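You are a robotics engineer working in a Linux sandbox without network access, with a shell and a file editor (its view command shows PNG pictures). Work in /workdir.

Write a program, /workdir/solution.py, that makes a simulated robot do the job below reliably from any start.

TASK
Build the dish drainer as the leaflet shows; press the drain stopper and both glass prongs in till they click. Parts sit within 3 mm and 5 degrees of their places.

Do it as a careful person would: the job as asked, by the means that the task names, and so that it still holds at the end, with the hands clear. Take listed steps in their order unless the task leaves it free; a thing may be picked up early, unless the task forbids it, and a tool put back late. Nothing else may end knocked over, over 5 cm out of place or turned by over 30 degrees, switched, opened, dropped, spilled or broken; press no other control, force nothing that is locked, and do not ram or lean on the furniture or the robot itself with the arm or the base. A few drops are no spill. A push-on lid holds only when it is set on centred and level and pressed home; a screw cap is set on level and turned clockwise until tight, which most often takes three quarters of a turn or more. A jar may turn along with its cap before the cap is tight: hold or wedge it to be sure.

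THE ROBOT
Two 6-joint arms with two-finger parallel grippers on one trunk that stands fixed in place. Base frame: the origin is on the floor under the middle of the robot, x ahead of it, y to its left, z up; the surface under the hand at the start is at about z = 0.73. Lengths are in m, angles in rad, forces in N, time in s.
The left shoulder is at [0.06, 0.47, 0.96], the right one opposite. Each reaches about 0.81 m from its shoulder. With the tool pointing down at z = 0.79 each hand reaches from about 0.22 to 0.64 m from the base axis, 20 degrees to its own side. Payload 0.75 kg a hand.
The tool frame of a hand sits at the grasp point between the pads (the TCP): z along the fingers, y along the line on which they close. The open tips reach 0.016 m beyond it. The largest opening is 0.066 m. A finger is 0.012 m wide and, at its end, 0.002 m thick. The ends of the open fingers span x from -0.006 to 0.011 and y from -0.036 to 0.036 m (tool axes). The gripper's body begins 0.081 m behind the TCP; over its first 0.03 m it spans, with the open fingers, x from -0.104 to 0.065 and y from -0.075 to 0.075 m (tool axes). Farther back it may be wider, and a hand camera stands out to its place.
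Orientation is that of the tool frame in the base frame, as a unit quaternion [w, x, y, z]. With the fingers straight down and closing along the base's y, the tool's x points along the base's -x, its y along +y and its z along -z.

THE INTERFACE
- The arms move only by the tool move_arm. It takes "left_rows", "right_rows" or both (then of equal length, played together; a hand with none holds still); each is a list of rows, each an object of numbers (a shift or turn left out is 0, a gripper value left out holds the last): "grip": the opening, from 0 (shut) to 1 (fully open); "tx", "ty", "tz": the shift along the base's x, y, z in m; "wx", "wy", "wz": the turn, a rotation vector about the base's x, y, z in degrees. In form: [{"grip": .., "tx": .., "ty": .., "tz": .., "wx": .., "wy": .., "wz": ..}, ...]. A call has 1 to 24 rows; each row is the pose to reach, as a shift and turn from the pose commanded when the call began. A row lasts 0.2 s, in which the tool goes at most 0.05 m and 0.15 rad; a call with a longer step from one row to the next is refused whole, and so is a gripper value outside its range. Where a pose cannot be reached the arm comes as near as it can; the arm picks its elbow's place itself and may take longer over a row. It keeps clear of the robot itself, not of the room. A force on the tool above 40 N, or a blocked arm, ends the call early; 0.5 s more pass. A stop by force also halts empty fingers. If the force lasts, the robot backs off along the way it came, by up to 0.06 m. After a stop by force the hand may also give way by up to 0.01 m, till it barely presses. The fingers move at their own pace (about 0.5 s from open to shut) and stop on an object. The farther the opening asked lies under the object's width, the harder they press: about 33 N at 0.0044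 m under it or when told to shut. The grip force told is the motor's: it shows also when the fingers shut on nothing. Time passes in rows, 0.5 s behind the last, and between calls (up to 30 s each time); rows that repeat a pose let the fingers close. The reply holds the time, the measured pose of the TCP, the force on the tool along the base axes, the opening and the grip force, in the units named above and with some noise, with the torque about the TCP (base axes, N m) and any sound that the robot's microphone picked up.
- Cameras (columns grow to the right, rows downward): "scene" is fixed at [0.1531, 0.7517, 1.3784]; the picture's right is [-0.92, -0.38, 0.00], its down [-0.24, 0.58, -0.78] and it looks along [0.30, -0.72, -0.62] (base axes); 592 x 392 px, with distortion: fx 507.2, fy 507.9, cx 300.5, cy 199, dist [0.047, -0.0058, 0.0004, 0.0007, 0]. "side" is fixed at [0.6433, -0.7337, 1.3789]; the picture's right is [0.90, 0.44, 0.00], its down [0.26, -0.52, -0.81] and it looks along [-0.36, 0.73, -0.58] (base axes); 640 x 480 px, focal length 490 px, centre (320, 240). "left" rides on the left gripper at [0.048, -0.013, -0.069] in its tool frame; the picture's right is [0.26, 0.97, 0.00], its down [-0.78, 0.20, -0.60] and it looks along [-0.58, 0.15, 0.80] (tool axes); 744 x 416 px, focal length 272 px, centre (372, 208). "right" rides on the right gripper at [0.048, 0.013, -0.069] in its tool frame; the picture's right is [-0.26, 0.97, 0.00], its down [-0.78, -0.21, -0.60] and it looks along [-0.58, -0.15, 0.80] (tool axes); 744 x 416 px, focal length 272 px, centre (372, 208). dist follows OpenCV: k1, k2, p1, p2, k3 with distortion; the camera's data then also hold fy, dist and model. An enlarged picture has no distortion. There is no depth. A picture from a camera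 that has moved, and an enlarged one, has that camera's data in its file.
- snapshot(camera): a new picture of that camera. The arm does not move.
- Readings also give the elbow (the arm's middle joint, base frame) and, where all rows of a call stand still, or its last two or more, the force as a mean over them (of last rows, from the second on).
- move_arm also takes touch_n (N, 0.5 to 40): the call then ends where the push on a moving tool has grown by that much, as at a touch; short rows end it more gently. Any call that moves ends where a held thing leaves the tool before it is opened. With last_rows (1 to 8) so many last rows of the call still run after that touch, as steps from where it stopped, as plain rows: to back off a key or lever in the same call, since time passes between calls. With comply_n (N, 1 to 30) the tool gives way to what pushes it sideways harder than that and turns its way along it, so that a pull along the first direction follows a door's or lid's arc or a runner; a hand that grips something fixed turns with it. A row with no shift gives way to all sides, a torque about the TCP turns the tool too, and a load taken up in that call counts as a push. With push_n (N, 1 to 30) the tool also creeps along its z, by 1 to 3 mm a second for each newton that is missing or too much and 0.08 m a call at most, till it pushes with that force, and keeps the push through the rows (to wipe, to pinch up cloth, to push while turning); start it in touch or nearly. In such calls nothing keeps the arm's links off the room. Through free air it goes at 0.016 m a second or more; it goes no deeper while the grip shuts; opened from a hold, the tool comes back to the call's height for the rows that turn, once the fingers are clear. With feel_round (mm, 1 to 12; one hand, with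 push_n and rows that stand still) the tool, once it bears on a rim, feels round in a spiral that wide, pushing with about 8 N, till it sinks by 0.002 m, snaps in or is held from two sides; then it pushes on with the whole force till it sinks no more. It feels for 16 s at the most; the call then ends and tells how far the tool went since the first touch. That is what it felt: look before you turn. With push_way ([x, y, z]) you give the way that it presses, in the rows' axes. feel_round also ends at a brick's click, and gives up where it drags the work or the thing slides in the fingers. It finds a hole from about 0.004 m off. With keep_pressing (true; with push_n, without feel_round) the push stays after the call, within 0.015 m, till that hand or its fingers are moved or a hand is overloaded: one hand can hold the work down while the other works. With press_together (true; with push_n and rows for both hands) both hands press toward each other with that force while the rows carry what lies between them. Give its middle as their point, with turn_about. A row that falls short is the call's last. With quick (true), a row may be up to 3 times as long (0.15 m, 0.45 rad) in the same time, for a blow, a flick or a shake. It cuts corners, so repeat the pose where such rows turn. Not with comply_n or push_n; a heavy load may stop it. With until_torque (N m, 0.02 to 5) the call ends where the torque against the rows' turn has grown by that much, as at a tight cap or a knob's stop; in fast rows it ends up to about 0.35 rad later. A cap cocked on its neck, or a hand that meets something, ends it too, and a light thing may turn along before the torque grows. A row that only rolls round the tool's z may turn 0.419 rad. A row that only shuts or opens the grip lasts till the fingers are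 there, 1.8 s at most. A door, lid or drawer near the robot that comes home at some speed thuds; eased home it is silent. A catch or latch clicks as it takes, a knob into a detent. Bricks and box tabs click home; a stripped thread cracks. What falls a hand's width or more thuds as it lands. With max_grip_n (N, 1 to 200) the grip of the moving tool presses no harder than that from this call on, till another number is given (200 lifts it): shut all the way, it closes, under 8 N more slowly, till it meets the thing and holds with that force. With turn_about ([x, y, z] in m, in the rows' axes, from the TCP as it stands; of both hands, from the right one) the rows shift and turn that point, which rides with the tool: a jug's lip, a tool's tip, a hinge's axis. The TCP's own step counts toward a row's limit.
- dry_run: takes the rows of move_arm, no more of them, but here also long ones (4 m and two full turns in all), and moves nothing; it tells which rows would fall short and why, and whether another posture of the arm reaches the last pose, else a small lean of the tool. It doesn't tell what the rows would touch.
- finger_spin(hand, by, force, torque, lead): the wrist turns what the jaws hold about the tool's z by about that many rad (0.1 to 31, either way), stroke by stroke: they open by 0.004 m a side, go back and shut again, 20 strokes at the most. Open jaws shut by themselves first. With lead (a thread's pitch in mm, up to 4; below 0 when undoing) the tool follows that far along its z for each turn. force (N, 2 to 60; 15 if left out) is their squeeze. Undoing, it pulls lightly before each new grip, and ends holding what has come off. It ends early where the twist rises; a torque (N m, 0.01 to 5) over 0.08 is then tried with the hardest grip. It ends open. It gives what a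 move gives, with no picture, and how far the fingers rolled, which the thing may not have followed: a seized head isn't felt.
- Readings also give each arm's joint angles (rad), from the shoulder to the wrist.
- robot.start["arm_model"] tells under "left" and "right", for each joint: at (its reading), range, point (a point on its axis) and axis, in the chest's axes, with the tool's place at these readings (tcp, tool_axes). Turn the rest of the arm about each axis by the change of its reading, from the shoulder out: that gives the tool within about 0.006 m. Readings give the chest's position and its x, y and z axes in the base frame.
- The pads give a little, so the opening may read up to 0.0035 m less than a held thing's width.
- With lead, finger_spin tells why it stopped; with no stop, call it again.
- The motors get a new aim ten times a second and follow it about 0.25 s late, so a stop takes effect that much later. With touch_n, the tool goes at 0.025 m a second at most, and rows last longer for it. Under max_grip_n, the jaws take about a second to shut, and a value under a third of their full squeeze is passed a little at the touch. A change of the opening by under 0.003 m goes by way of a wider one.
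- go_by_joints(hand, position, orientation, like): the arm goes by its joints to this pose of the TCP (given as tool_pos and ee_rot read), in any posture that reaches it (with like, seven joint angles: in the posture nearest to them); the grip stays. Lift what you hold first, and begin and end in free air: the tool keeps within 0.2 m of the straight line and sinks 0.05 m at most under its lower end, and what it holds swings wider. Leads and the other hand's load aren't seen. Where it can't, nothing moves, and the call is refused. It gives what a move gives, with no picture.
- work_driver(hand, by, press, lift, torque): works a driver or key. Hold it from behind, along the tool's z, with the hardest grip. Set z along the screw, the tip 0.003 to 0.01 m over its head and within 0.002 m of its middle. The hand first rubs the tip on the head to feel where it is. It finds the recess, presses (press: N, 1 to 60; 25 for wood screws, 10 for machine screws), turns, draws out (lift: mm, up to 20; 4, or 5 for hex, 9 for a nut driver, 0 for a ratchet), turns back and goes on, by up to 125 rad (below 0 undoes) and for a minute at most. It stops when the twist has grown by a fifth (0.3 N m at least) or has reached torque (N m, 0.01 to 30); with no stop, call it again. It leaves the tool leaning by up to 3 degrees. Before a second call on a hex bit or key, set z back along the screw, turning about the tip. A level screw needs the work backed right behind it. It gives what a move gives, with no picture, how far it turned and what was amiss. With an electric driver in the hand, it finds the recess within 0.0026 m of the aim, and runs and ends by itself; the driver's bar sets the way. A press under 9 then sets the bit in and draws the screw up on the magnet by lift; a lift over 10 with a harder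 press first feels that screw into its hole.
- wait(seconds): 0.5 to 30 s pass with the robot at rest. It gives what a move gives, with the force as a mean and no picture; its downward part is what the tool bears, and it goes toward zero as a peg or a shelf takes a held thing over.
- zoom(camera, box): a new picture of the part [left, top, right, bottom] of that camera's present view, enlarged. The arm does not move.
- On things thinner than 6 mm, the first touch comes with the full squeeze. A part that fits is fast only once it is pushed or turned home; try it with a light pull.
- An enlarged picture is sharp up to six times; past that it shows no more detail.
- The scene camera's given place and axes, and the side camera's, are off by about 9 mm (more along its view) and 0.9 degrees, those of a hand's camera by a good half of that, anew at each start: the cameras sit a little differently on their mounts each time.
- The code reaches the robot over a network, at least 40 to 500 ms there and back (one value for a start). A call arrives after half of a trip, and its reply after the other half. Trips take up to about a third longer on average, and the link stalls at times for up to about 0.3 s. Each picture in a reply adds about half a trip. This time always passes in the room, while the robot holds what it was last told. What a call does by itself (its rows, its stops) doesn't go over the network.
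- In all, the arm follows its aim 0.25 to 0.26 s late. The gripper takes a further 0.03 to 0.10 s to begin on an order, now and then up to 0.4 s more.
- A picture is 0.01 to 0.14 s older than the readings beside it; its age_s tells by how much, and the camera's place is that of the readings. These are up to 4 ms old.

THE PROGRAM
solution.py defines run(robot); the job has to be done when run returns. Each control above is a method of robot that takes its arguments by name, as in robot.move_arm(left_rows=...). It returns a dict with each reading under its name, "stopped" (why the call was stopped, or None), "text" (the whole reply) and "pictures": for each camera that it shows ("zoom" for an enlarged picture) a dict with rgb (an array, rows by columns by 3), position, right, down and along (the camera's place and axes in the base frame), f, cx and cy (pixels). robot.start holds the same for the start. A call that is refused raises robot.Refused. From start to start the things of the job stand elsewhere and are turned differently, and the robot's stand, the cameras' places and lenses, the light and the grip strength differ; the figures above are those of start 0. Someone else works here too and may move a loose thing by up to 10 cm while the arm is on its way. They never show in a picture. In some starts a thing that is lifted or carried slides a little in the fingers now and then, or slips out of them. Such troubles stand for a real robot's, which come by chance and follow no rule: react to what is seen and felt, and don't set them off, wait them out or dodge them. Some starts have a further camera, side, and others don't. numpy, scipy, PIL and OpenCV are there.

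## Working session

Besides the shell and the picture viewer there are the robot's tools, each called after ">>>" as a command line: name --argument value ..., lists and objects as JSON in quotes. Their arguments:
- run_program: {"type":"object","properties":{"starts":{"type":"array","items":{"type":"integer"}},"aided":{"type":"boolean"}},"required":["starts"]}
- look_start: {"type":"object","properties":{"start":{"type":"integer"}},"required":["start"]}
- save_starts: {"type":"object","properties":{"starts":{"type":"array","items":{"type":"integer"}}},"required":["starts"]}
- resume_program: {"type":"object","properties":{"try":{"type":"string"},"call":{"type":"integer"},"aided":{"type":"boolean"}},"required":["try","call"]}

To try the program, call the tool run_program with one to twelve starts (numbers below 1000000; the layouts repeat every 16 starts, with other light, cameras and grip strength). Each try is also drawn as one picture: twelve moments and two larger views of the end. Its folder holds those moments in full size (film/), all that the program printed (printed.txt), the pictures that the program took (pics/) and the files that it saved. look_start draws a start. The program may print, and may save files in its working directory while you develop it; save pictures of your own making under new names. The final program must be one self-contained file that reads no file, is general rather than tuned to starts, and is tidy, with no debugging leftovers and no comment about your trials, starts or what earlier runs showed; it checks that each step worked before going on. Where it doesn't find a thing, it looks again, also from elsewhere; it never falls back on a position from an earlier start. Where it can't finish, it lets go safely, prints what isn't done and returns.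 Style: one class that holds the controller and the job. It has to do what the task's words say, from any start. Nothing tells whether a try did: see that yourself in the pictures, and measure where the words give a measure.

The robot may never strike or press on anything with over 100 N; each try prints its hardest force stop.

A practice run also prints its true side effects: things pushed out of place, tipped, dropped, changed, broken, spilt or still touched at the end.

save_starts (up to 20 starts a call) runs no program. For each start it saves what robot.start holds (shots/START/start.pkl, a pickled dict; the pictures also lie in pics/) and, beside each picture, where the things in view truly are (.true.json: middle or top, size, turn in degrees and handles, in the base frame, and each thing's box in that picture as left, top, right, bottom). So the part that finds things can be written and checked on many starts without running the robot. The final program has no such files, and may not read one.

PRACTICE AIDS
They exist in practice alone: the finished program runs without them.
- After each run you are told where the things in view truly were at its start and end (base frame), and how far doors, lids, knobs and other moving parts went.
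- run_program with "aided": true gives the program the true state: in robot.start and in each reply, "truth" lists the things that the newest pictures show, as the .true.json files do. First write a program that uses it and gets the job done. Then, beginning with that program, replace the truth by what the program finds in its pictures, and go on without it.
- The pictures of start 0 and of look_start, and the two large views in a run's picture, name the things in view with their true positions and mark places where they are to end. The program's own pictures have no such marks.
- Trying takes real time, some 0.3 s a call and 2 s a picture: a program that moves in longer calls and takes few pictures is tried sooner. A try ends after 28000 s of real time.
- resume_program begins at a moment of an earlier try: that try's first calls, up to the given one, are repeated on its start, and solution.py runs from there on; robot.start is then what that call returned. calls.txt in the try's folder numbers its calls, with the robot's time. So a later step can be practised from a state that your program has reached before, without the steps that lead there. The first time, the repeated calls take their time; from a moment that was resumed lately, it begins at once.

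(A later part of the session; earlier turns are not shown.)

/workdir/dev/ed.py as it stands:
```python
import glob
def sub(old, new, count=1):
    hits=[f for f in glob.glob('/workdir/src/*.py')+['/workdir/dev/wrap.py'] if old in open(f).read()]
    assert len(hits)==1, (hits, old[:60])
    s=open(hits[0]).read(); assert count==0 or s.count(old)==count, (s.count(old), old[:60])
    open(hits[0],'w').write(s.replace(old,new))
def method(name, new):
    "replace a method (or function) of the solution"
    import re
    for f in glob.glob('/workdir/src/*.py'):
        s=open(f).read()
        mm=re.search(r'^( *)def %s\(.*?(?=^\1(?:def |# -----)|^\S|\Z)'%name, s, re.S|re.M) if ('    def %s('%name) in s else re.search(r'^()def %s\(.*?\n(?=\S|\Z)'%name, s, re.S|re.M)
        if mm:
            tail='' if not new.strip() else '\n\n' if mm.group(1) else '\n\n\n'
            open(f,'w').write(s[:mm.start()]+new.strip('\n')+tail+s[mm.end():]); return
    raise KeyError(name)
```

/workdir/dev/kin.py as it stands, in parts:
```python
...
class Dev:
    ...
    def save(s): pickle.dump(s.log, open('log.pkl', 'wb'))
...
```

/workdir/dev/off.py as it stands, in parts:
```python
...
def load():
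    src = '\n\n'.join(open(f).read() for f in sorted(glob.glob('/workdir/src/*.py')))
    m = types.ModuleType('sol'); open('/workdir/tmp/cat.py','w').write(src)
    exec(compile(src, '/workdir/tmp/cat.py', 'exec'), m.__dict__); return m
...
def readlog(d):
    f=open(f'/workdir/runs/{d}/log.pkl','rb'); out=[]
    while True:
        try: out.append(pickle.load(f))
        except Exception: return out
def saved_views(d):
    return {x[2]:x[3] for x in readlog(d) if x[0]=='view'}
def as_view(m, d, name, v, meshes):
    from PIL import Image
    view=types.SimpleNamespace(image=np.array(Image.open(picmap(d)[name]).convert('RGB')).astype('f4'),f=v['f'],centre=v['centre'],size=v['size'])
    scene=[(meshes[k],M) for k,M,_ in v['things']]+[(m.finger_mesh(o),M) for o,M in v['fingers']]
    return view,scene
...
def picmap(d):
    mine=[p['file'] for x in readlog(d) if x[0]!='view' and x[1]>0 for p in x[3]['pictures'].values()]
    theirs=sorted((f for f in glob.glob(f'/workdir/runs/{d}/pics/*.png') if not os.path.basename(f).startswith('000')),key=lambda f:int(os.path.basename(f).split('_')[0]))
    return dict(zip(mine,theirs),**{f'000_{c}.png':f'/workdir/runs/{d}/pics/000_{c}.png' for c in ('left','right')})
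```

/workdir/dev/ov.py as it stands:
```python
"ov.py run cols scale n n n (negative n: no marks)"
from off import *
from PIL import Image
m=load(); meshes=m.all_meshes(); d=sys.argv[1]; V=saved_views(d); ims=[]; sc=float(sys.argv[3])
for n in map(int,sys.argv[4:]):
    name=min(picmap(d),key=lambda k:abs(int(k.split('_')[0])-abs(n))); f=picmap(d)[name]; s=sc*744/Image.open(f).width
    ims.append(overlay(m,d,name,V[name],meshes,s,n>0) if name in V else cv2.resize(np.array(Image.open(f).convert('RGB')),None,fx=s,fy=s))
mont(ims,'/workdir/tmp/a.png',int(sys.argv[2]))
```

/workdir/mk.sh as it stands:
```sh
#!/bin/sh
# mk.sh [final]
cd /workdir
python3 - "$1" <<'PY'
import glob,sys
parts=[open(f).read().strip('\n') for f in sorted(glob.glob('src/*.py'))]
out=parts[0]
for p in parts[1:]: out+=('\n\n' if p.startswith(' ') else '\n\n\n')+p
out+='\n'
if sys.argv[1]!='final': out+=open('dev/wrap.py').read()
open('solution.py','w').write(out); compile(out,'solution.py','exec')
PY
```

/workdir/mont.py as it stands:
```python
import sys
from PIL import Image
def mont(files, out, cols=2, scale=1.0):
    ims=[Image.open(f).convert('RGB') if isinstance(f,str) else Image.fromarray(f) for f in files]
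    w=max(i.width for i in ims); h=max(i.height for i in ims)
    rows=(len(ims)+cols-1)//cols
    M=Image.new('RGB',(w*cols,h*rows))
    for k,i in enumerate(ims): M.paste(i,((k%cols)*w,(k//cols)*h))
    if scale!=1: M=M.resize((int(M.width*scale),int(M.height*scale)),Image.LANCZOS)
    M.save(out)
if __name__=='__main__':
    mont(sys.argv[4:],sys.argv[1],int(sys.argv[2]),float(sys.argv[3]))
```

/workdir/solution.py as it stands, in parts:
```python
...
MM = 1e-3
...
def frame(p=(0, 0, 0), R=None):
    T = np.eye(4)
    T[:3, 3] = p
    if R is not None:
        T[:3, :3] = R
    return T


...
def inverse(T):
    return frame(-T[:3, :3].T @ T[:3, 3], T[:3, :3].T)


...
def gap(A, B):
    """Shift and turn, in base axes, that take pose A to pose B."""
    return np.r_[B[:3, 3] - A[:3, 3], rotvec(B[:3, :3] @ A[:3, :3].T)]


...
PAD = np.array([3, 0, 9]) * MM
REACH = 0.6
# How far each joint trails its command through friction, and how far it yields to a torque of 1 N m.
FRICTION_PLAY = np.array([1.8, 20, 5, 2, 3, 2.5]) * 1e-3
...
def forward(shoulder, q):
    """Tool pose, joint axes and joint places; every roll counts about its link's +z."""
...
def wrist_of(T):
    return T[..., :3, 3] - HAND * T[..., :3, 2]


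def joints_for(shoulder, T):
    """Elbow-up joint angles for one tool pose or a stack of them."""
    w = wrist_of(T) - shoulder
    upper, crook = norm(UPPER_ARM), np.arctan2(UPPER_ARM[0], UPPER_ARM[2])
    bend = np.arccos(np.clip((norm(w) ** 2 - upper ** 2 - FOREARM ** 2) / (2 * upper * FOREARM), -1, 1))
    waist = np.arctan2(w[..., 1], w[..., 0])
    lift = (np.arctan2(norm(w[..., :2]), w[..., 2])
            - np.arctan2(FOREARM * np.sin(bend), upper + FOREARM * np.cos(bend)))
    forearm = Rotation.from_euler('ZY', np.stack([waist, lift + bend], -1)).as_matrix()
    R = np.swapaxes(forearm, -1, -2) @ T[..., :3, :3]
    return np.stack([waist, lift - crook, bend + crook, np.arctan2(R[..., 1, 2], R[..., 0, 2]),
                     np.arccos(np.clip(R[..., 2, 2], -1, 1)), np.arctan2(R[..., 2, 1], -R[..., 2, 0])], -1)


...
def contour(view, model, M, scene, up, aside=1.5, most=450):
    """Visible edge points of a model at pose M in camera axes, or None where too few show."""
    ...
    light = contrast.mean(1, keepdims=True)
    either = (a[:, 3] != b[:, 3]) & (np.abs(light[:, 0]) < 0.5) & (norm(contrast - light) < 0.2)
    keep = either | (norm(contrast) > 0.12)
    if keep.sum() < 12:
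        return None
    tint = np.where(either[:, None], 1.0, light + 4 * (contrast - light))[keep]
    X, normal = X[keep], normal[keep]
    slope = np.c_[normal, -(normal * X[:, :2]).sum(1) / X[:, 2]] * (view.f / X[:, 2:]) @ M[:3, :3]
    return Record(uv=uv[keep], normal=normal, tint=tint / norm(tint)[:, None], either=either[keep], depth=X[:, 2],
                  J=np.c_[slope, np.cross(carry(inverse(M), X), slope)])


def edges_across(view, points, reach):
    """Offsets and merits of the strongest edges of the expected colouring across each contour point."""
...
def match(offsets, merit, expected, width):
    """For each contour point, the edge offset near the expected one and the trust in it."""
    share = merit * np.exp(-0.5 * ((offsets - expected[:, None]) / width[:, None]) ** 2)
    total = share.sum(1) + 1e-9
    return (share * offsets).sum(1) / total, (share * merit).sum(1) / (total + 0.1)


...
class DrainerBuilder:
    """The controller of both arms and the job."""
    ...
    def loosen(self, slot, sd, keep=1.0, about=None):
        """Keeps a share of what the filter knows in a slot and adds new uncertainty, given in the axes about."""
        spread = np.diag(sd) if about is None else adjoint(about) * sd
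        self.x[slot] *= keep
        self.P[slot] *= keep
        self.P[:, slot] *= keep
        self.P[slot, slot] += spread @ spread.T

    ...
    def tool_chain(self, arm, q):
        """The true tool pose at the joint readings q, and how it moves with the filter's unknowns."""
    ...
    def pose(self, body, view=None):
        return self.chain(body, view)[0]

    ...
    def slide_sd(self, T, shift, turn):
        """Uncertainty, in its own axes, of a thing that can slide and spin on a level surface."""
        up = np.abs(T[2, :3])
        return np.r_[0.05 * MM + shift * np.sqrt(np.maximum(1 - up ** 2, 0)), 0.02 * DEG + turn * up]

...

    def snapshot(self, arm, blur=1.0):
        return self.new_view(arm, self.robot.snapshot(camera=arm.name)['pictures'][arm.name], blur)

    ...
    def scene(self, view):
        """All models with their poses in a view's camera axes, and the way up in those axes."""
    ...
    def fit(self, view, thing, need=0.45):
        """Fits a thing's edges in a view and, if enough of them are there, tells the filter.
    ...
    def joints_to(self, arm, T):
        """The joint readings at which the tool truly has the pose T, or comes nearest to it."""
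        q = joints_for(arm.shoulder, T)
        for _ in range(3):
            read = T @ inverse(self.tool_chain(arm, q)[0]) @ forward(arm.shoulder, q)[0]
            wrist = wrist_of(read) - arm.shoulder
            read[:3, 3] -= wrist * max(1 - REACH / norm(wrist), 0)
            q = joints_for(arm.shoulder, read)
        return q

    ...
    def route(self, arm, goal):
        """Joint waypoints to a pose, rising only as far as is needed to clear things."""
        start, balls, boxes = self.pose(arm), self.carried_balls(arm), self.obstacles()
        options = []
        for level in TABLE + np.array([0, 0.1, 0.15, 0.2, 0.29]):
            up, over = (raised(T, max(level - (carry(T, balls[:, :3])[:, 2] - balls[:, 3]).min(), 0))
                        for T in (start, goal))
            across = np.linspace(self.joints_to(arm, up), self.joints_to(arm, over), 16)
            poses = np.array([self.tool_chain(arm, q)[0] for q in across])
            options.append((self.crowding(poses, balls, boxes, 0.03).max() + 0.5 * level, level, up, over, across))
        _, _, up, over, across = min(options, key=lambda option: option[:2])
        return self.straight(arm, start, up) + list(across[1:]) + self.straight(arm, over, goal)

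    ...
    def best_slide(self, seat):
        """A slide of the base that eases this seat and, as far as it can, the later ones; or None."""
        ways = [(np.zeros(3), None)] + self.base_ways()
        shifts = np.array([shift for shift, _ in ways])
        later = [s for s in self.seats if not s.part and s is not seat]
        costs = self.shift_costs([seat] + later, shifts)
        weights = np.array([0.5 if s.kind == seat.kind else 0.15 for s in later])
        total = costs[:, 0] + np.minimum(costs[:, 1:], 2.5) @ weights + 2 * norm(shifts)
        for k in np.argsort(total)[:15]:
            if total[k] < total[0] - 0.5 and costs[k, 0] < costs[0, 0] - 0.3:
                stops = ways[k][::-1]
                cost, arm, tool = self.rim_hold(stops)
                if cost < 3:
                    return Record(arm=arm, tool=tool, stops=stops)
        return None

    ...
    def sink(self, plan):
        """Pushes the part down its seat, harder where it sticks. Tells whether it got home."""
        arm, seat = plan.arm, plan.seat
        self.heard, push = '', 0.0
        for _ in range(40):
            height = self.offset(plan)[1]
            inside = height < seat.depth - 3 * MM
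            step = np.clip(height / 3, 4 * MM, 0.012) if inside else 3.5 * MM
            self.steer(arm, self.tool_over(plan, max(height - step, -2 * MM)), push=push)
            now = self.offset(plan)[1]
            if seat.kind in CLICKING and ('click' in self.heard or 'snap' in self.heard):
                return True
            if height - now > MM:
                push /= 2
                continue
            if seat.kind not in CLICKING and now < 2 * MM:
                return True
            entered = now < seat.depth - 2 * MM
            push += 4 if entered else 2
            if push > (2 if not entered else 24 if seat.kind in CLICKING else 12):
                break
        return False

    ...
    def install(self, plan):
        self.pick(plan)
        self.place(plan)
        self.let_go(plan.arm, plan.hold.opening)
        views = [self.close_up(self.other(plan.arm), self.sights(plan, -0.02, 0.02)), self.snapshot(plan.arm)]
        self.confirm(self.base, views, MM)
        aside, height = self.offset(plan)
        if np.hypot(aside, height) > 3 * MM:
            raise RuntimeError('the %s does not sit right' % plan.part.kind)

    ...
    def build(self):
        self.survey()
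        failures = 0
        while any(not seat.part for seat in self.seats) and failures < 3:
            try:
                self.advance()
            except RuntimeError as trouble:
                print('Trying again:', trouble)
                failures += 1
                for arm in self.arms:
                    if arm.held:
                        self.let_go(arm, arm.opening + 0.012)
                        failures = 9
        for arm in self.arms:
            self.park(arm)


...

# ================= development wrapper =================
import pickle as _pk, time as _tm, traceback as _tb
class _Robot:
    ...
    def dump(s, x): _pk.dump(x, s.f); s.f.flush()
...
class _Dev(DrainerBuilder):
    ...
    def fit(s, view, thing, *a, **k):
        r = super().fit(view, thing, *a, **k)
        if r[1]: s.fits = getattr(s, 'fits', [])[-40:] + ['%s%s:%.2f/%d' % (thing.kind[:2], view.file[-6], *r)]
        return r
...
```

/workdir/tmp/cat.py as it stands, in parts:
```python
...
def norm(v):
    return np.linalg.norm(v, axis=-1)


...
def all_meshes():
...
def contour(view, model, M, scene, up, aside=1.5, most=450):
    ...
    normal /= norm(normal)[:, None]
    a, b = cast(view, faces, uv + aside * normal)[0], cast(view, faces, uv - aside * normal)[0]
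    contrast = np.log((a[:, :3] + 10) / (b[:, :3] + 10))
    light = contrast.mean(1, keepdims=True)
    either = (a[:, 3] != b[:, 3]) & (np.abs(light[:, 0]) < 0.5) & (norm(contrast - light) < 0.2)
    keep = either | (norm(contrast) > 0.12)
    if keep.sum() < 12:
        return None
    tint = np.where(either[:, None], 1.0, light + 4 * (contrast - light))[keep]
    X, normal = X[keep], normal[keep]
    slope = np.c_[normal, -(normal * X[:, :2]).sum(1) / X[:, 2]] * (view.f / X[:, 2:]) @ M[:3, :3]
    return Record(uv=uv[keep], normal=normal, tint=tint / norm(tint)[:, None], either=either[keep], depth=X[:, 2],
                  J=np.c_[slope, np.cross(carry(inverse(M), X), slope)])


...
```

```bash
cd /workdir && grep -v steer runs/014_start6/log.txt | tail -28 | cut -c1-200; echo; grep -v steer runs/014_start3/log.txt | tail -32 | head -22| cut -c1-260
```

```text
82 97s   confirm base True [1.3 1.0 -0.1][-0.0 -0.0 -0.3] bah:0.81/207 rah:0.85/295 sth:0.72/109
84 99s   confirm base True [-0.2 0.6 0.1][0.0 0.0 0.0] bah:0.77/171 rah:0.84/180 sth:0.82/165
88 103s   grip 0 0.0028
92 108s   grip 0.016 0.0156
95 112s   confirm base True [1.4 -0.8 -0.0][-0.0 -0.0 -0.7] bah:0.81/223 rah:0.85/297 sth:0.69/53
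95 112s END slid [-20.7 -13.1 -0.0][-0.0 -0.0 -0.9]
95 112s INSTALL rail right [-46 55 8] cost 0.84 toolz [-0.17 0.00 -0.98] real 149
97 114s   confirm rail False [0.0 0.0 0.0][0.0 0.0 0.0] rah:0.41/252
99 118s   watch right True cam-target [-74 -10 384]
101 120s   watch right True cam-target [19 -130 297]
102 120s find rail True [0.263 -0.156 0.730] 97
102 120s FAILED the rail is not where it was
102 120s END [-188.7 -143.3 -8.0][0.0 -0.0 -174.3] err [0.5 -3.3 0.0] tilt 0
102 120s INSTALL rail right [-46 55 8] cost 0.68 toolz [-0.17 0.00 -0.98] real 160
104 123s   confirm rail False [0.0 0.0 0.0][0.0 0.0 0.0] rah:0.41/267
106 127s   watch right True cam-target [-77 -11 385]
108 130s   watch right True cam-target [21 -130 297]
109 130s find rail True [0.263 -0.156 0.730] 97
109 130s FAILED the rail is not where it was
109 130s END [-188.4 -143.0 -8.0][0.0 0.0 -174.3] err [0.8 -3.1 0.0] tilt 0
109 130s INSTALL rail right [-46 55 8] cost 0.64 toolz [-0.17 0.00 -0.98] real 172
111 133s   confirm rail False [0.0 0.0 0.0][0.0 0.0 0.0] rah:0.42/273
113 137s   watch right True cam-target [-75 -8 387]
115 140s   watch right True cam-target [19 -131 295]
116 140s find rail True [0.263 -0.156 0.730] 97
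116 140s FAILED the rail is not where it was
116 140s END [-188.7 -143.1 -8.0][0.0 0.0 -174.3] err [0.5 -3.2 0.0] tilt 0
118 146s FINISHED real 187 cpu 12

364 487s END [0.1 1.2 -0.1][0.7 -0.1 0.1] err [0.5 -0.3 -0.1] tilt 0
364 487s INSTALL divider right [0 0 3] cost 0.92 toolz [-0.57 0.00 -0.82] real 629
366 499s   !! None None [('right hand out of reach, approached as far as the arm can', 'row 24 (row 24: the arm is stretched; short by 0.004 m and 0.052 rad)')]
366 499s FAILED right hand out of reach, approached as far as the arm can
366 499s END [96.0 -270.5 -1.1][-0.4 -0.5 -144.8] err [-0.3 -2.0 0.4] tilt 0
366 499s INSTALL divider right [0 0 3] cost 0.92 toolz [-0.57 0.00 -0.82] real 637
367 500s   !! stopped in row 5 (right hand): the force on the tool passed its limit at 40 N (the readings are from after the stop); the commanded pose is now the measured one None []
367 500s FAILED stopped in row 5 (right hand): the force on the tool passed its limit at 40 N (the readings are from after the stop); the commanded pose is now the measured one
367 500s END [96.0 -270.5 -1.1][-0.4 -0.5 -144.8] err [-0.3 -2.0 0.4] tilt 0
367 500s INSTALL divider right [0 0 3] cost 0.92 toolz [-0.57 0.00 -0.82] real 638
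368 502s   !! stopped in row 3 (right hand): the force on the tool passed its limit at 40 N (the readings are from after the stop); the commanded pose is now the measured one None [('right hand out of reach, approached as far as the arm can', 'row 2 (row 2: jo
368 502s FAILED stopped in row 3 (right hand): the force on the tool passed its limit at 40 N (the readings are from after the stop); the commanded pose is now the measured one
368 502s END [96.0 -270.5 -1.1][-0.4 -0.5 -144.8] err [-0.3 -2.0 0.4] tilt 0
370 506s   !! stopped in row 4 (right hand): the force on the tool passed its limit at 40 N (the readings are from after the stop); the commanded pose is now the measured one None []
370 506s Traceback (most recent call last):
  File "solution.py", line 1483, in run
    try: _Dev(r).build()
         ~~~~~~~~~~~~~^^
  File "solution.py", line 1404, in build
    self.park(arm)
    ~~~~~~~~~^^^^^
  File "solution.py", line 958, in park
```

```bash
cd /workdir/dev && python3 ov.py 014_start6 2 1 97 -97 99 101 && cp ../tmp/a.png ../tmp/b.png; python3 - <<'E'
from off import *
m=load()
L=[x for x in readlog('014_start3') if x[0]!='view']
np.set_printoptions(precision=3,suppress=True,linewidth=200)
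for x in L[360:370]:
    r=x[3]; print(x[0],x[1],[(k,len(v)) for k,v in x[2].items()], r['time_s'], np.array(r['right_tool_pos']), np.array(r['right_joint angles']), r['right_force'], [ (v) for k,v in r.items() if 'reach' in k])
print(L[0][3]['arm_model']['right']['range'])
E
```

```text
move_arm 360 [('right_rows', 2)] 483.2 [ 0.503 -0.028  0.823] [ 0.96   0.997  0.     0.874 -0.663  1.1   -1.721] [-9.7, -13.0, -2.5] []
move_arm 361 [('right_rows', 1)] 484.3 [ 0.503 -0.028  0.824] [ 0.96   0.997  0.     0.871 -0.663  1.101 -1.721] [-8.8, -12.2, -2.0] []
move_arm 362 [('right_rows', 8)] 486.6 [ 0.477 -0.02   0.866] [ 1.009  0.894  0.     0.934 -0.661  1.154 -1.702] [15.0, 23.5, -5.6] []Traceback (most recent call last):
  File "<stdin>", line 6, in <module>
KeyError: 'time_s'
```

View /workdir/tmp/b.png

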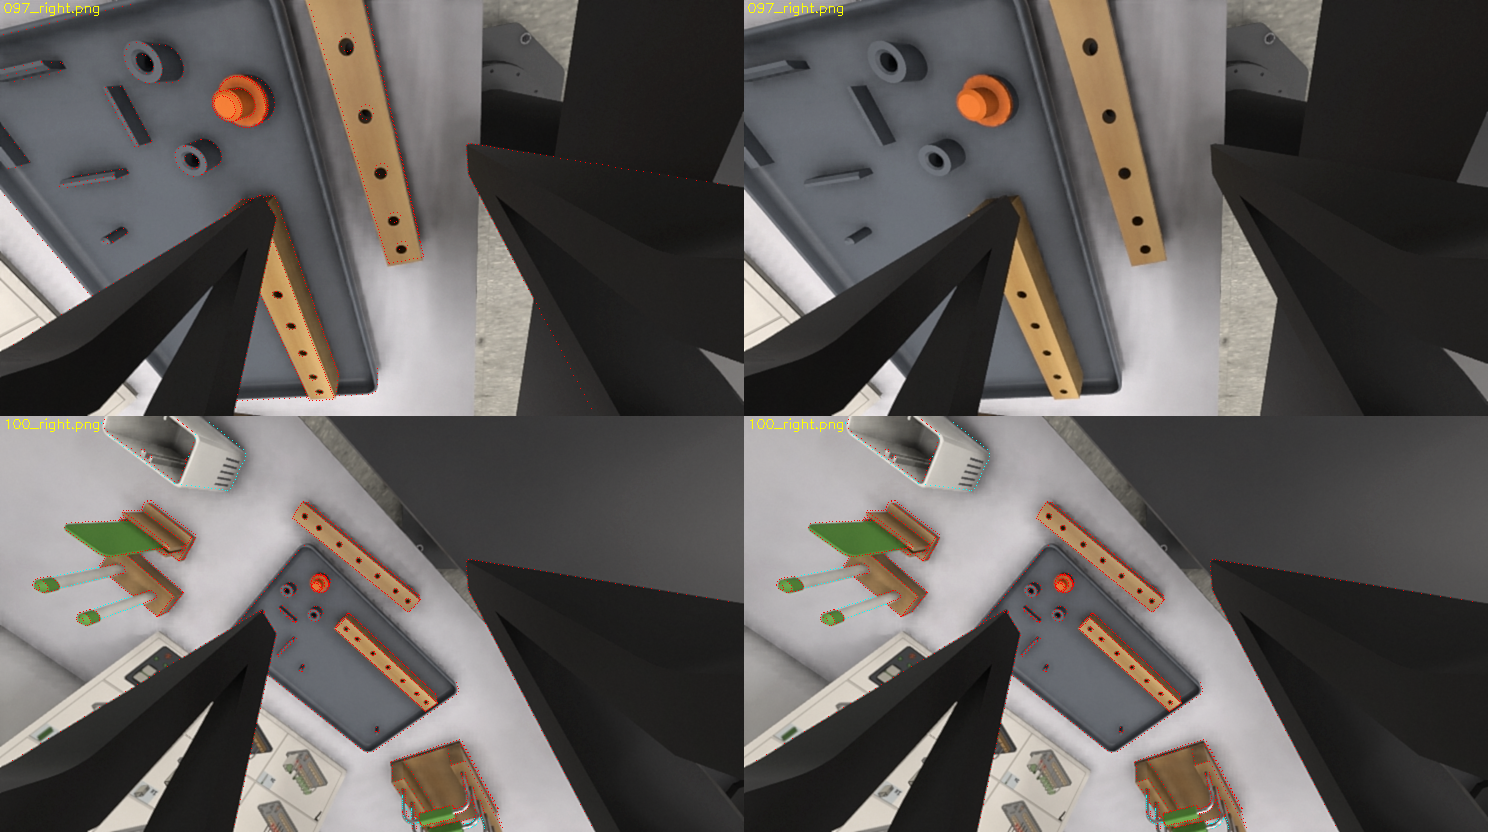

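```bash
cd /workdir/dev && cp ../solution.py ../tmp/sol_014.py && cat > replay.py <<'E'
"replay a logged run offline up to a call"
from off import *
from PIL import Image
class Halt(BaseException): pass
class Replay:
    Refused=ValueError
    def __init__(s,d,stop):
        s.d,s.stop,s.n=d,stop,0; s.L=[x for x in readlog(d) if x[0]!='view']; s.start=s.reply(0)
    def reply(s,n):
        r=s.L[n][3]
        for c,p in r['pictures'].items():
            if p['file'] in picmap(s.d): p['rgb']=np.array(Image.open(picmap(s.d)[p['file']]).convert('RGB'))
        return r
    def __getattr__(s,name):
        def call(**k):
            s.n+=1
            if s.n>s.stop or s.n>=len(s.L): raise Halt
            if s.L[s.n][0]!=name and not {name,s.L[s.n][0]}=={'zoom','snapshot'}: print('MISMATCH',s.n,name,s.L[s.n][0]); raise Halt
            return s.reply(s.n)
        return call
def module(d):
    src=open('/workdir/tmp/sol_%s.py'%d[:3]).read().split('# ================= development')[0]
    m=types.ModuleType('sol'); exec(compile(src,'/workdir/tmp/sol_%s.py'%d[:3],'exec'),m.__dict__); return m
def at_view(d,n,new=None):
    "state right after the picture of call n was taken; returns module, builder, views"
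    cache=f'/workdir/tmp/state_{d}_{n}.pkl'; m=module(d)
    if not os.path.exists(cache):
        r=Replay(d,n); b=m.DrainerBuilder(r); views=[]; nv=b.new_view
        def new_view(*a,**k):
            views.append(nv(*a,**k))
            if r.n>=n: raise Halt
            return views[-1]
        b.new_view=new_view
        try: b.build()
        except Halt: pass
        del b.new_view; b.robot=types.SimpleNamespace(start=r.start)
        pickle.dump((b.__dict__,views[-8:]),open(cache,'wb'))
    state,views=pickle.load(open(cache,'rb')); m=new or m
    b=m.DrainerBuilder.__new__(m.DrainerBuilder); b.__dict__.update(state)
    return m,b,views
E
cat > t14.py <<'E'
from replay import *
np.set_printoptions(precision=2,suppress=True,linewidth=200)
m,b,views=at_view('014_start6',97); v=views[-1]
rail=[t for t in b.things if t.kind=='rail' and not t.seat][0]
T0=b.pose(rail); C0=b.pose(v.camera,v)
b.loosen(rail.slot,b.slide_sd(T0,.003,.03))
print(b.fit(v,rail,0), m.gap(T0,b.pose(rail))*1e3, m.gap(C0,b.pose(v.camera,v))*1e3)
p=m.contour(v,rail.mesh,m.inverse(b.pose(v.camera,v))@b.pose(rail),*b.scene(v))
o,me=m.edges_across(v,p,6); f,t=m.match(o,me,np.zeros(len(o)),np.full(len(o),1.0))
im=cv2.resize(v.image.astype('u1'),None,fx=3,fy=3,interpolation=cv2.INTER_CUBIC)
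for (u,w),k in zip(p.uv,t): cv2.circle(im,(int(u*3+1.5),int(w*3+1.5)),1,(255*(1-k),255*k,0),-1)
Image.fromarray(im[:850,800:1400]).save('../tmp/a.png')
L=[x for x in readlog('014_start3') if x[0]=='move_arm' and x[1]>361]
for x in L:
    r=x[3]; print(x[0],x[1],[(k,len(v)) for k,v in x[2].items()], r['time_s'], np.array(r['right_tool_pos']), np.array(r['right_joint angles']), r['right_force'], [ (v) for k,v in r.items() if 'reach' in k])
print(b.robot.start['arm_model']['right']['range'])
E
time python3 t14.py
```

```text
(np.float64(0.40718360647971175), 252) [ -1.23   1.71   0.23   0.02   0.02 -22.32] [ 0.09 -0.07 -0.7  -0.41 -1.59  0.42]
move_arm 362 [('right_rows', 8)] 486.6 [ 0.48 -0.02  0.87] [ 1.01  0.89  0.    0.93 -0.66  1.15 -1.7 ] [15.0, 23.5, -5.6] []
move_arm 365 [('right_rows', 24)] 493.2 [ 0.53 -0.1   0.95] [ 0.86  0.94  0.    0.58 -0.65  1.57 -0.54] [-16.3, -18.5, -1.7] []
move_arm 366 [('right_rows', 24)] 498.7 [ 0.57 -0.2   0.93] [ 0.69  1.15  0.    0.2  -0.67  1.89  0.81] [-1.1, 0.6, -1.4] ['row 24 (row 24: the arm is stretched; short by 0.004 m and 0.052 rad)']
move_arm 367 [('right_rows', 10)] 500.5 [ 0.57 -0.22  0.94] [ 0.67  1.18  0.    0.12 -0.68  1.94  0.9 ] [17.1, 12.4, 3.7] []
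move_arm 368 [('right_rows', 8)] 501.7 [ 0.57 -0.22  0.93] [ 0.67  1.19  0.    0.15 -0.68  1.95  0.89] [22.2, 15.9, 9.7] ['row 2 (row 2: joint 3 at its end (1 is at the shoulder); short by 0.005 m and 0.017 rad)']
move_arm 369 [('left_rows', 13)] 505.1 [ 0.57 -0.22  0.93] [ 0.67  1.19  0.    0.15 -0.69  1.95  0.89] [19.6, 14.0, 10.1] []
move_arm 370 [('right_rows', 13)] 506.5 [ 0.56 -0.22  0.93] [ 0.67  1.19  0.    0.15 -0.68  2.    0.84] [24.6, 19.6, 15.3] []
[[-3.05433, 3.05433], [-1.81514, 1.22173], [0.0, 0.0], [0.03491, 3.10669], [-3.05433, 3.05433], [-1.8326, 2.19911], [-3.05433, 3.05433]]
real	0m8.087s
user	0m8.320s
sys	0m0.143s
```

View /workdir/tmp/a.png

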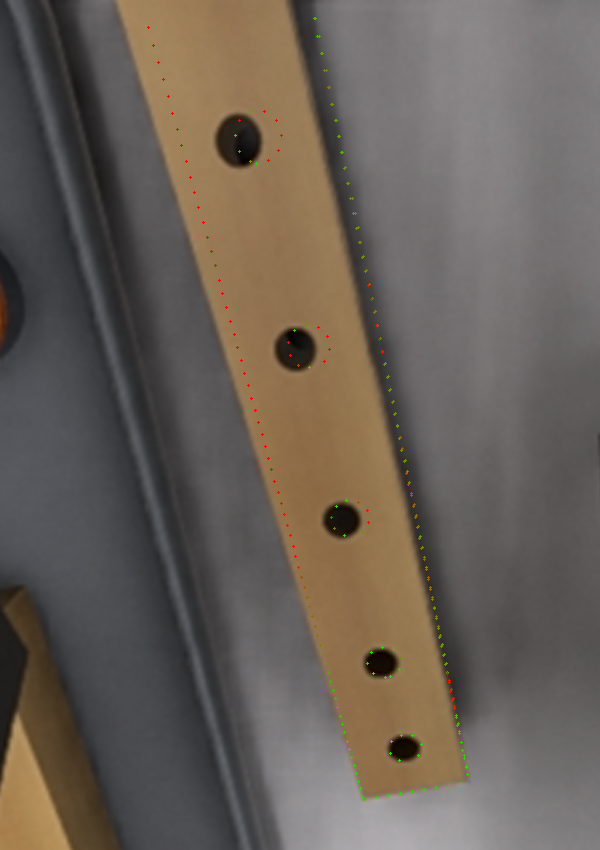

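```bash
cd /workdir && awk '$1>=425 && $1<=495' runs/014_start7/log.txt | grep -v "confirm base" | cut -c1-130 | sed 's/ e \[.*F/ F/' | awk '!/steer/ || ($1>440 && $1<452)'; echo; awk '$1>=20 && $1<=80' runs/014_start0/log.txt | grep -v "confirm base" | cut -c1-150 | sed 's/ e \[.*F/ F/'
```

```text
425 497s   watch left True cam-target [-233 92 110]
427 497s   inspect [-2.0 -1.5 114.2][-0.3 2.6 -0.5] dih:0.74/190 dif:0.86/192 inhand [-0.8 -0.0 -0.3][0.0 -0.5 0.3] err [-0.8 -1.1
431 500s   inspect [-0.5 -1.3 95.7][-0.5 0.1 0.3] dih:0.72/187 dio:0.83/280 inhand [0.2 -0.1 -0.3][0.1 0.1 -0.1] err [-0.4 -1.7 -0
435 503s   inspect [0.3 0.0 87.8][-0.1 -0.2 0.2] dih:0.69/188 dio:0.80/279 inhand [0.1 -0.0 0.3][0.0 0.1 -0.1] err [0.1 -1.7 -0.9]
441 510s     steer [-0.0 -1.0 47.9][0.3 -0.3 0.2] push 0.0 F [2 3 6]
442 512s     steer [0.3 -0.5 38.0][0.2 -0.4 0.1] push 0.0 F [3 2 5]
443 513s     steer [-0.8 -0.7 27.8][0.2 -0.2 -0.0] push 0.0 F [3 2 5]
444 514s     steer [-1.3 -1.3 20.7][0.2 -0.2 -0.0] push 0.0 F [1 0 5]
445 515s     steer [-1.2 -1.2 16.1][0.3 -0.3 -0.1] push 0.0 F [2 2 5]
446 516s     steer [-1.0 -2.0 8.8][0.4 -0.7 0.1] push 0.0 F [7 5 3]
447 518s     steer [-0.9 -1.6 5.8][0.3 -0.5 -0.1] push 0.0 F [-14 -12 -0]
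448 518s     steer [-0.9 -1.8 2.8][0.1 -0.3 -0.1] push 0.0 F [-13 -12 0]
449 520s     steer [-0.9 -1.7 2.0][0.0 -0.2 -0.1] push 0.0 F [-9 -9 3]
451 522s   grip 0.024 0.0239
454 524s FAILED the divider does not sit right
454 524s END [-2.4 -1.4 -0.7][-0.5 1.2 0.3] err [-2.4 -1.8 -1.2] tilt 0
454 524s INSTALL divider right [0 0 3] cost 0.10 toolz [-0.09 0.00 -1.00] real 726
456 525s   confirm divider True [-0.2 0.6 -0.0][0.0 0.0 0.0] bah:0.80/195 hoh:0.73/120 hoh:0.76/125 hoh:0.75/99 hoh:0.48/157 hoh:0
458 527s   confirm divider True [0.2 -0.6 -0.0][-0.0 -0.0 -0.1] bah:0.80/197 hoh:0.61/79 hoh:0.69/57 hoh:0.61/49 hoh:0.40/66 hoh:0
462 532s   grip 0 0.0031
464 537s   watch left True cam-target [-233 90 108]
466 537s   inspect [3.0 2.9 116.5][0.9 -0.1 -0.1] dih:0.77/188 dif:0.86/192 inhand [-1.5 -0.6 -1.0][0.3 -0.6 -0.1] err [-0.2 -1.6 
471 541s   inspect [-1.1 -0.7 97.6][0.0 -0.1 0.1] dih:0.75/187 dio:0.80/280 inhand [0.0 0.3 -0.2][-0.1 0.0 0.1] err [-0.1 -1.2 0.0
475 544s   inspect [-0.1 -0.7 90.6][-0.0 -0.1 0.1] dih:0.70/188 dio:0.78/280 inhand [0.2 0.2 0.1][-0.1 0.1 -0.1] err [-0.1 -1.2 0.
492 562s   grip 0.024 0.0239
495 564s END [-2.2 -0.6 0.9][-0.0 1.2 0.4] err [-2.5 -1.3 0.4] tilt 0
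495 564s INSTALL prong right [85 -34 10] cost 0.01 toolz [0.00 0.00 -1.00] real 788

20 29s   grip 0 0.0126
24 45s   watch left True cam-target [30 266 107]
26 45s   inspect [-5.7 -6.2 25.3][-2.7 2.3 0.4] sth:0.65/183 stf:0.67/75 inhand [-0.6 0.1 -0.7][-0.1 1.0 -0.1] err [-0.1 -0.2 0.8] tilt 2
27 47s     steer [-0.7 -0.4 18.4][-0.6 0.3 0.3] push None F [10 10 -7]
29 47s   inspect [-0.3 -0.6 18.1][-0.6 -0.6 0.4] sth:0.65/184 sto:0.72/149 inhand [-0.1 -0.0 0.0][0.2 -0.6 -0.0] err [-0.7 0.1 -0.4] tilt 1
30 49s     steer [-0.2 1.0 16.5][0.2 -0.5 -0.1] push None F [-1 0 5]
31 50s     steer [0.7 0.8 14.3][0.3 -0.5 -0.1] push None F [1 2 5]
32 51s     steer [-1.0 -1.7 12.0][0.2 -0.0 0.0] push None F [4 3 4]
34 51s   inspect [-1.0 -1.9 11.8][0.1 -0.4 -0.0] sth:0.69/183 sto:0.73/152 inhand [-0.2 -0.1 -0.0][0.1 -0.2 0.0] err [-0.3 -0.5 0.3] tilt 1
35 53s     steer [0.1 0.7 9.8][0.9 -0.7 -0.1] push None F [1 1 6]
36 54s     steer [1.3 -0.1 5.5][-0.1 0.0 0.0] push 0.0 F [-14 -13 3]
37 56s     steer [1.7 0.3 5.4][-0.1 0.0 0.0] push 0.0 F [0 1 9]
38 57s     steer [1.4 0.6 5.4][-0.1 0.2 0.0] push 2.0 F [-16 -14 12]
41 58s   inspect [2.6 1.5 7.4][-0.1 0.1 -0.0] sth:0.71/183 sto:0.74/152 inhand [0.2 -0.0 -0.3][0.1 -0.1 0.0] err [-0.6 -1.0 -0.1] tilt 1
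43 62s     steer [-0.8 -0.9 22.8][-0.0 0.2 -0.2] push None F [19 17 -6]
44 63s     steer [-1.3 -1.1 21.6][-0.0 0.2 -0.0] push None F [5 5 1]
45 65s     steer [-0.3 -1.3 19.0][0.1 -0.3 -0.0] push None F [5 6 3]
47 65s   inspect [-0.7 -1.0 18.3][-0.1 -0.1 0.0] sth:0.67/183 sto:0.71/149 inhand [-0.1 0.0 0.5][-0.1 0.3 -0.0] err [0.0 0.5 0.8] tilt 1
48 66s     steer [-0.9 -1.0 16.6][0.1 -0.2 0.0] push None F [-1 -0 4]
49 68s     steer [1.2 0.7 16.8][0.4 -0.6 -0.0] push None F [-15 -14 2]
50 69s     steer [0.6 1.4 14.7][0.3 -0.0 0.0] push None F [-17 -14 4]
51 70s     steer [1.2 0.8 14.1][0.1 -0.1 0.0] push None F [-12 -10 3]
52 71s     steer [0.8 0.4 11.9][-0.1 0.1 0.1] push None F [-15 -13 3]
54 71s   inspect [0.8 0.2 12.5][-0.1 0.1 0.2] sth:0.70/183 sto:0.73/147 inhand [0.2 0.0 -0.5][-0.0 -0.1 -0.1] err [-0.5 -0.2 0.0] tilt 1
55 73s     steer [1.5 0.6 10.7][-0.1 0.2 0.0] push None F [-0 -1 5]
56 74s     steer [-0.0 -0.5 8.8][-0.4 0.3 -0.1] push None F [-12 -11 3]
57 76s     steer [0.6 1.1 6.6][-0.2 0.0 -0.1] push 0.0 F [4 3 4]
58 77s     steer [0.8 1.0 5.9][-0.2 0.0 -0.1] push 0.0 F [6 6 7]
59 78s     steer [0.7 0.6 5.4][-0.2 0.0 -0.1] push 2.0 F [-3 -3 10]
62 79s   inspect [0.3 0.2 4.8][-0.2 0.1 -0.2] sth:0.72/183 sto:0.66/113 inhand [-0.3 -0.0 0.4][-0.0 0.0 -0.0] err [0.1 -0.3 0.3] tilt 1
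64 83s     steer [0.2 0.0 23.9][-0.2 0.0 0.1] push None F [15 15 -6]
65 84s     steer [-1.2 0.0 20.4][0.2 -0.0 -0.2] push None F [14 14 -7]
67 84s   inspect [-1.1 0.2 19.2][0.2 0.1 -0.2] sth:0.68/182 sto:0.71/157 inhand [0.1 0.0 1.2][-0.1 0.0 0.0] err [-0.4 -0.2 -0.3] tilt 1
68 86s     steer [0.7 0.1 18.5][0.2 -0.4 -0.0] push None F [2 2 5]
69 87s     steer [1.2 0.4 18.0][0.3 -0.4 -0.0] push None F [2 1 5]
70 88s     steer [-0.6 -0.2 15.2][0.3 -0.3 -0.2] push None F [4 2 5]
71 90s     steer [0.0 0.5 12.8][0.2 -0.2 -0.2] push None F [-16 -14 4]
73 90s   inspect [0.1 0.7 12.7][0.3 -0.5 -0.2] sth:0.70/182 sto:0.74/158 inhand [-0.2 0.0 -0.0][-0.1 -0.3 -0.0] err [-0.4 0.1 0.2] tilt 1
74 92s     steer [-0.5 0.8 8.5][0.2 0.1 -0.1] push None F [-16 -14 3]
75 93s     steer [0.1 -0.5 5.8][-0.1 -0.0 0.1] push 0.0 F [-11 -9 5]
76 94s     steer [0.1 -0.5 3.9][-0.1 -0.0 0.1] push 0.0 F [-11 -10 4]
77 95s     steer [0.9 0.1 1.6][0.0 -0.1 0.1] push 0.0 F [-9 -8 5]
78 96s     steer [1.0 0.2 1.2][0.0 -0.1 0.1] push 0.0 F [-11 -11 8]
79 97s   !! None snap []
79 97s     steer [0.5 0.4 0.3][-0.0 -0.1 -0.0] push 4.0 F [-12 -11 13]
```

```bash
cd /workdir/dev && cat > t15.py <<'E'
"support at saved poses, by kind"
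from off import *
import collections
m=load(); meshes=m.all_meshes(); S=collections.defaultdict(list)
for d in sys.argv[1:]:
    V=saved_views(d)
    for name in list(V)[::3]:
        view,scene=as_view(m,d,name,V[name],meshes)
        for (k,M,par) in V[name]['things']:
            if M[2,3]>0.3: continue
            p=m.contour(view,meshes[k],M,scene,V[name]['W'][:3,2])
            if p is None or len(p.uv)<40: continue
            o,me=m.edges_across(view,p,14); w=1.2*np.hypot(0.6,0.12e-3*view.f/p.depth)+.4
            sup=lambda e:np.average(m.match(o,me,e,w)[1],weights=np.where(p.either,.3,1))
            S[k].append((sup(0*w),max(sup(p.normal@np.array(s)) for s in [(7,7),(-7,7),(7,-7),(-7,-7)])))
for k,v in S.items(): v=np.array(v); print('%-14s'%k,len(v),np.percentile(v[:,0],[10,25,50,90]).round(2),np.percentile(v[:,1],[50,90]).round(2))
E
R="014_start6 014_start7 014_start0 014_start3 014_start5"; python3 t15.py $R
python3 - <<'E'
from ed import *
sub("""    tint = np.where(either[:, None], 1.0, light + 4 * (contrast - light))[keep]
""","""    # Shadows make slight steps in brightness unreliable, so a change of hue counts in their stead.
    doubt = np.clip(3 * norm(contrast - light), 0, 0.6)[:, None]
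    tint = np.where(either[:, None], 1.0, light - np.clip(light, -doubt, doubt) + 4 * (contrast - light))[keep]
""")
E
python3 t15.py $R
```

```text
rail           197 [0.68 0.78 0.83 0.87] [0.1  0.58]
stopper        66 [0.63 0.71 0.77 0.84] [0.23 0.27]
cup            34 [0.37 0.65 0.79 0.86] [0.23 0.47]
base           139 [0.69 0.73 0.77 0.87] [0.26 0.46]
prong holder   39 [0.15 0.43 0.65 0.83] [0.35 0.58]
prong          40 [0.43 0.59 0.62 0.76] [0.23 0.5 ]
divider rack   10 [0.33 0.42 0.55 0.63] [0.33 0.51]
divider        21 [0.64 0.69 0.76 0.85] [0.13 0.36]
hoop holder    35 [0.48 0.59 0.69 0.85] [0.25 0.42]
hoop           307 [0.47 0.66 0.73 0.81] [0.24 0.47]
rail           197 [0.65 0.75 0.79 0.83] [0.09 0.52]
stopper        66 [0.62 0.7  0.75 0.83] [0.23 0.28]
cup            34 [0.37 0.65 0.76 0.84] [0.23 0.46]
base           139 [0.68 0.72 0.77 0.86] [0.25 0.44]
prong holder   39 [0.14 0.42 0.61 0.79] [0.32 0.56]
prong          40 [0.42 0.57 0.63 0.75] [0.22 0.5 ]
divider rack   10 [0.28 0.4  0.5  0.6 ] [0.32 0.49]
divider        21 [0.64 0.76 0.78 0.82] [0.09 0.36]
hoop holder    35 [0.45 0.57 0.66 0.81] [0.23 0.41]
hoop           307 [0.42 0.64 0.72 0.79] [0.22 0.45]
```

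```bash
cd /workdir/dev && python3 - <<'E'
from ed import *
sub("""light - np.clip(light, -doubt, doubt) + 4 * (contrast - light))[keep]
""","""light - np.clip(light, -doubt, doubt) + 4 * (contrast - light))
    tint *= (1 + 0.7 * doubt) / np.maximum(norm(tint), 1e-9)[:, None]
""")
sub("tint=tint / norm(tint)[:, None],","tint=tint[keep],")
sub("REACH = 0.6\n","REACH = 0.592\n")
sub('''def joints_for(shoulder, T):''','''def drawn_in(shoulder, T, span):
    """A tool pose shifted level toward the shoulder till the wrist is within a span of it."""
    w = wrist_of(T) - shoulder
    radius = np.sqrt(max(span ** 2 - w[2] ** 2, 0.01))
    return frame(w * [1, 1, 0] * min(radius / norm(w[:2]) - 1, 0)) @ T


def joints_for(shoulder, T):''')
sub("""            read = T @ inverse(self.tool_chain(arm, q)[0]) @ forward(arm.shoulder, q)[0]
            wrist = wrist_of(read) - arm.shoulder
            read[:3, 3] -= wrist * max(1 - REACH / norm(wrist), 0)
            q = joints_for(arm.shoulder, read)
""","""            read = T @ inverse(self.tool_chain(arm, q)[0]) @ forward(arm.shoulder, q)[0]
            q = joints_for(arm.shoulder, drawn_in(arm.shoulder, read, REACH))
""")
sub("""            across = np.linspace(self.joints_to(arm, up), self.joints_to(arm, over), 16)
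""","""            up, over = (drawn_in(arm.shoulder, high, max(0.565, norm(wrist_of(low) - arm.shoulder)))
                        for high, low in ((up, start), (over, goal)))
            across = np.linspace(self.joints_to(arm, up), self.joints_to(arm, over), 16)
""")
sub("if push > (2 if not entered else","if push > ((2 if seat.kind in ('hoop', 'divider') else 6) if not entered else")
sub("if np.hypot(aside, height) > 3 * MM:","if aside > 6 * MM or height > 3 * MM:")
sub("and failures < 3:","and failures < 8:")
sub("if total[k] < total[0] - 0.5 and","if norm(shifts[k]) > 0.02 and total[k] < total[0] - 0.5 and")
E
python3 t14.py | head -1; python3 t15.py 014_start6 014_start7 014_start0 014_start3 014_start5; cd ..; ./mk.sh; cp solution.py tmp/sol_015.py
```

```text
(np.float64(0.40718360647971175), 252) [ -1.23   1.71   0.23   0.02   0.02 -22.32] [ 0.09 -0.07 -0.7  -0.41 -1.59  0.42]
rail           197 [0.7  0.79 0.83 0.86] [0.1  0.56]
stopper        66 [0.63 0.71 0.76 0.84] [0.23 0.29]
cup            34 [0.38 0.65 0.77 0.85] [0.23 0.46]
base           139 [0.69 0.73 0.78 0.86] [0.26 0.45]
prong holder   39 [0.15 0.43 0.64 0.82] [0.33 0.58]
prong          40 [0.45 0.6  0.67 0.78] [0.23 0.53]
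divider rack   10 [0.29 0.42 0.54 0.65] [0.33 0.51]
divider        21 [0.69 0.81 0.83 0.86] [0.1  0.37]
hoop holder    35 [0.47 0.58 0.69 0.84] [0.25 0.41]
hoop           307 [0.45 0.67 0.75 0.82] [0.23 0.47]
```

```bash
cd /workdir/dev && sed -i "s/at_view('014_start6',97)/at_view('014_start6',97,load())/" t14.py && python3 t14.py | head -1
```

```text
(np.float64(0.8197447398710154), 252) [ 0.41  1.75  0.08  0.02 -0.06  1.39] [-0.01 -0.15 -0.72 -0.91  2.25  0.69]
```

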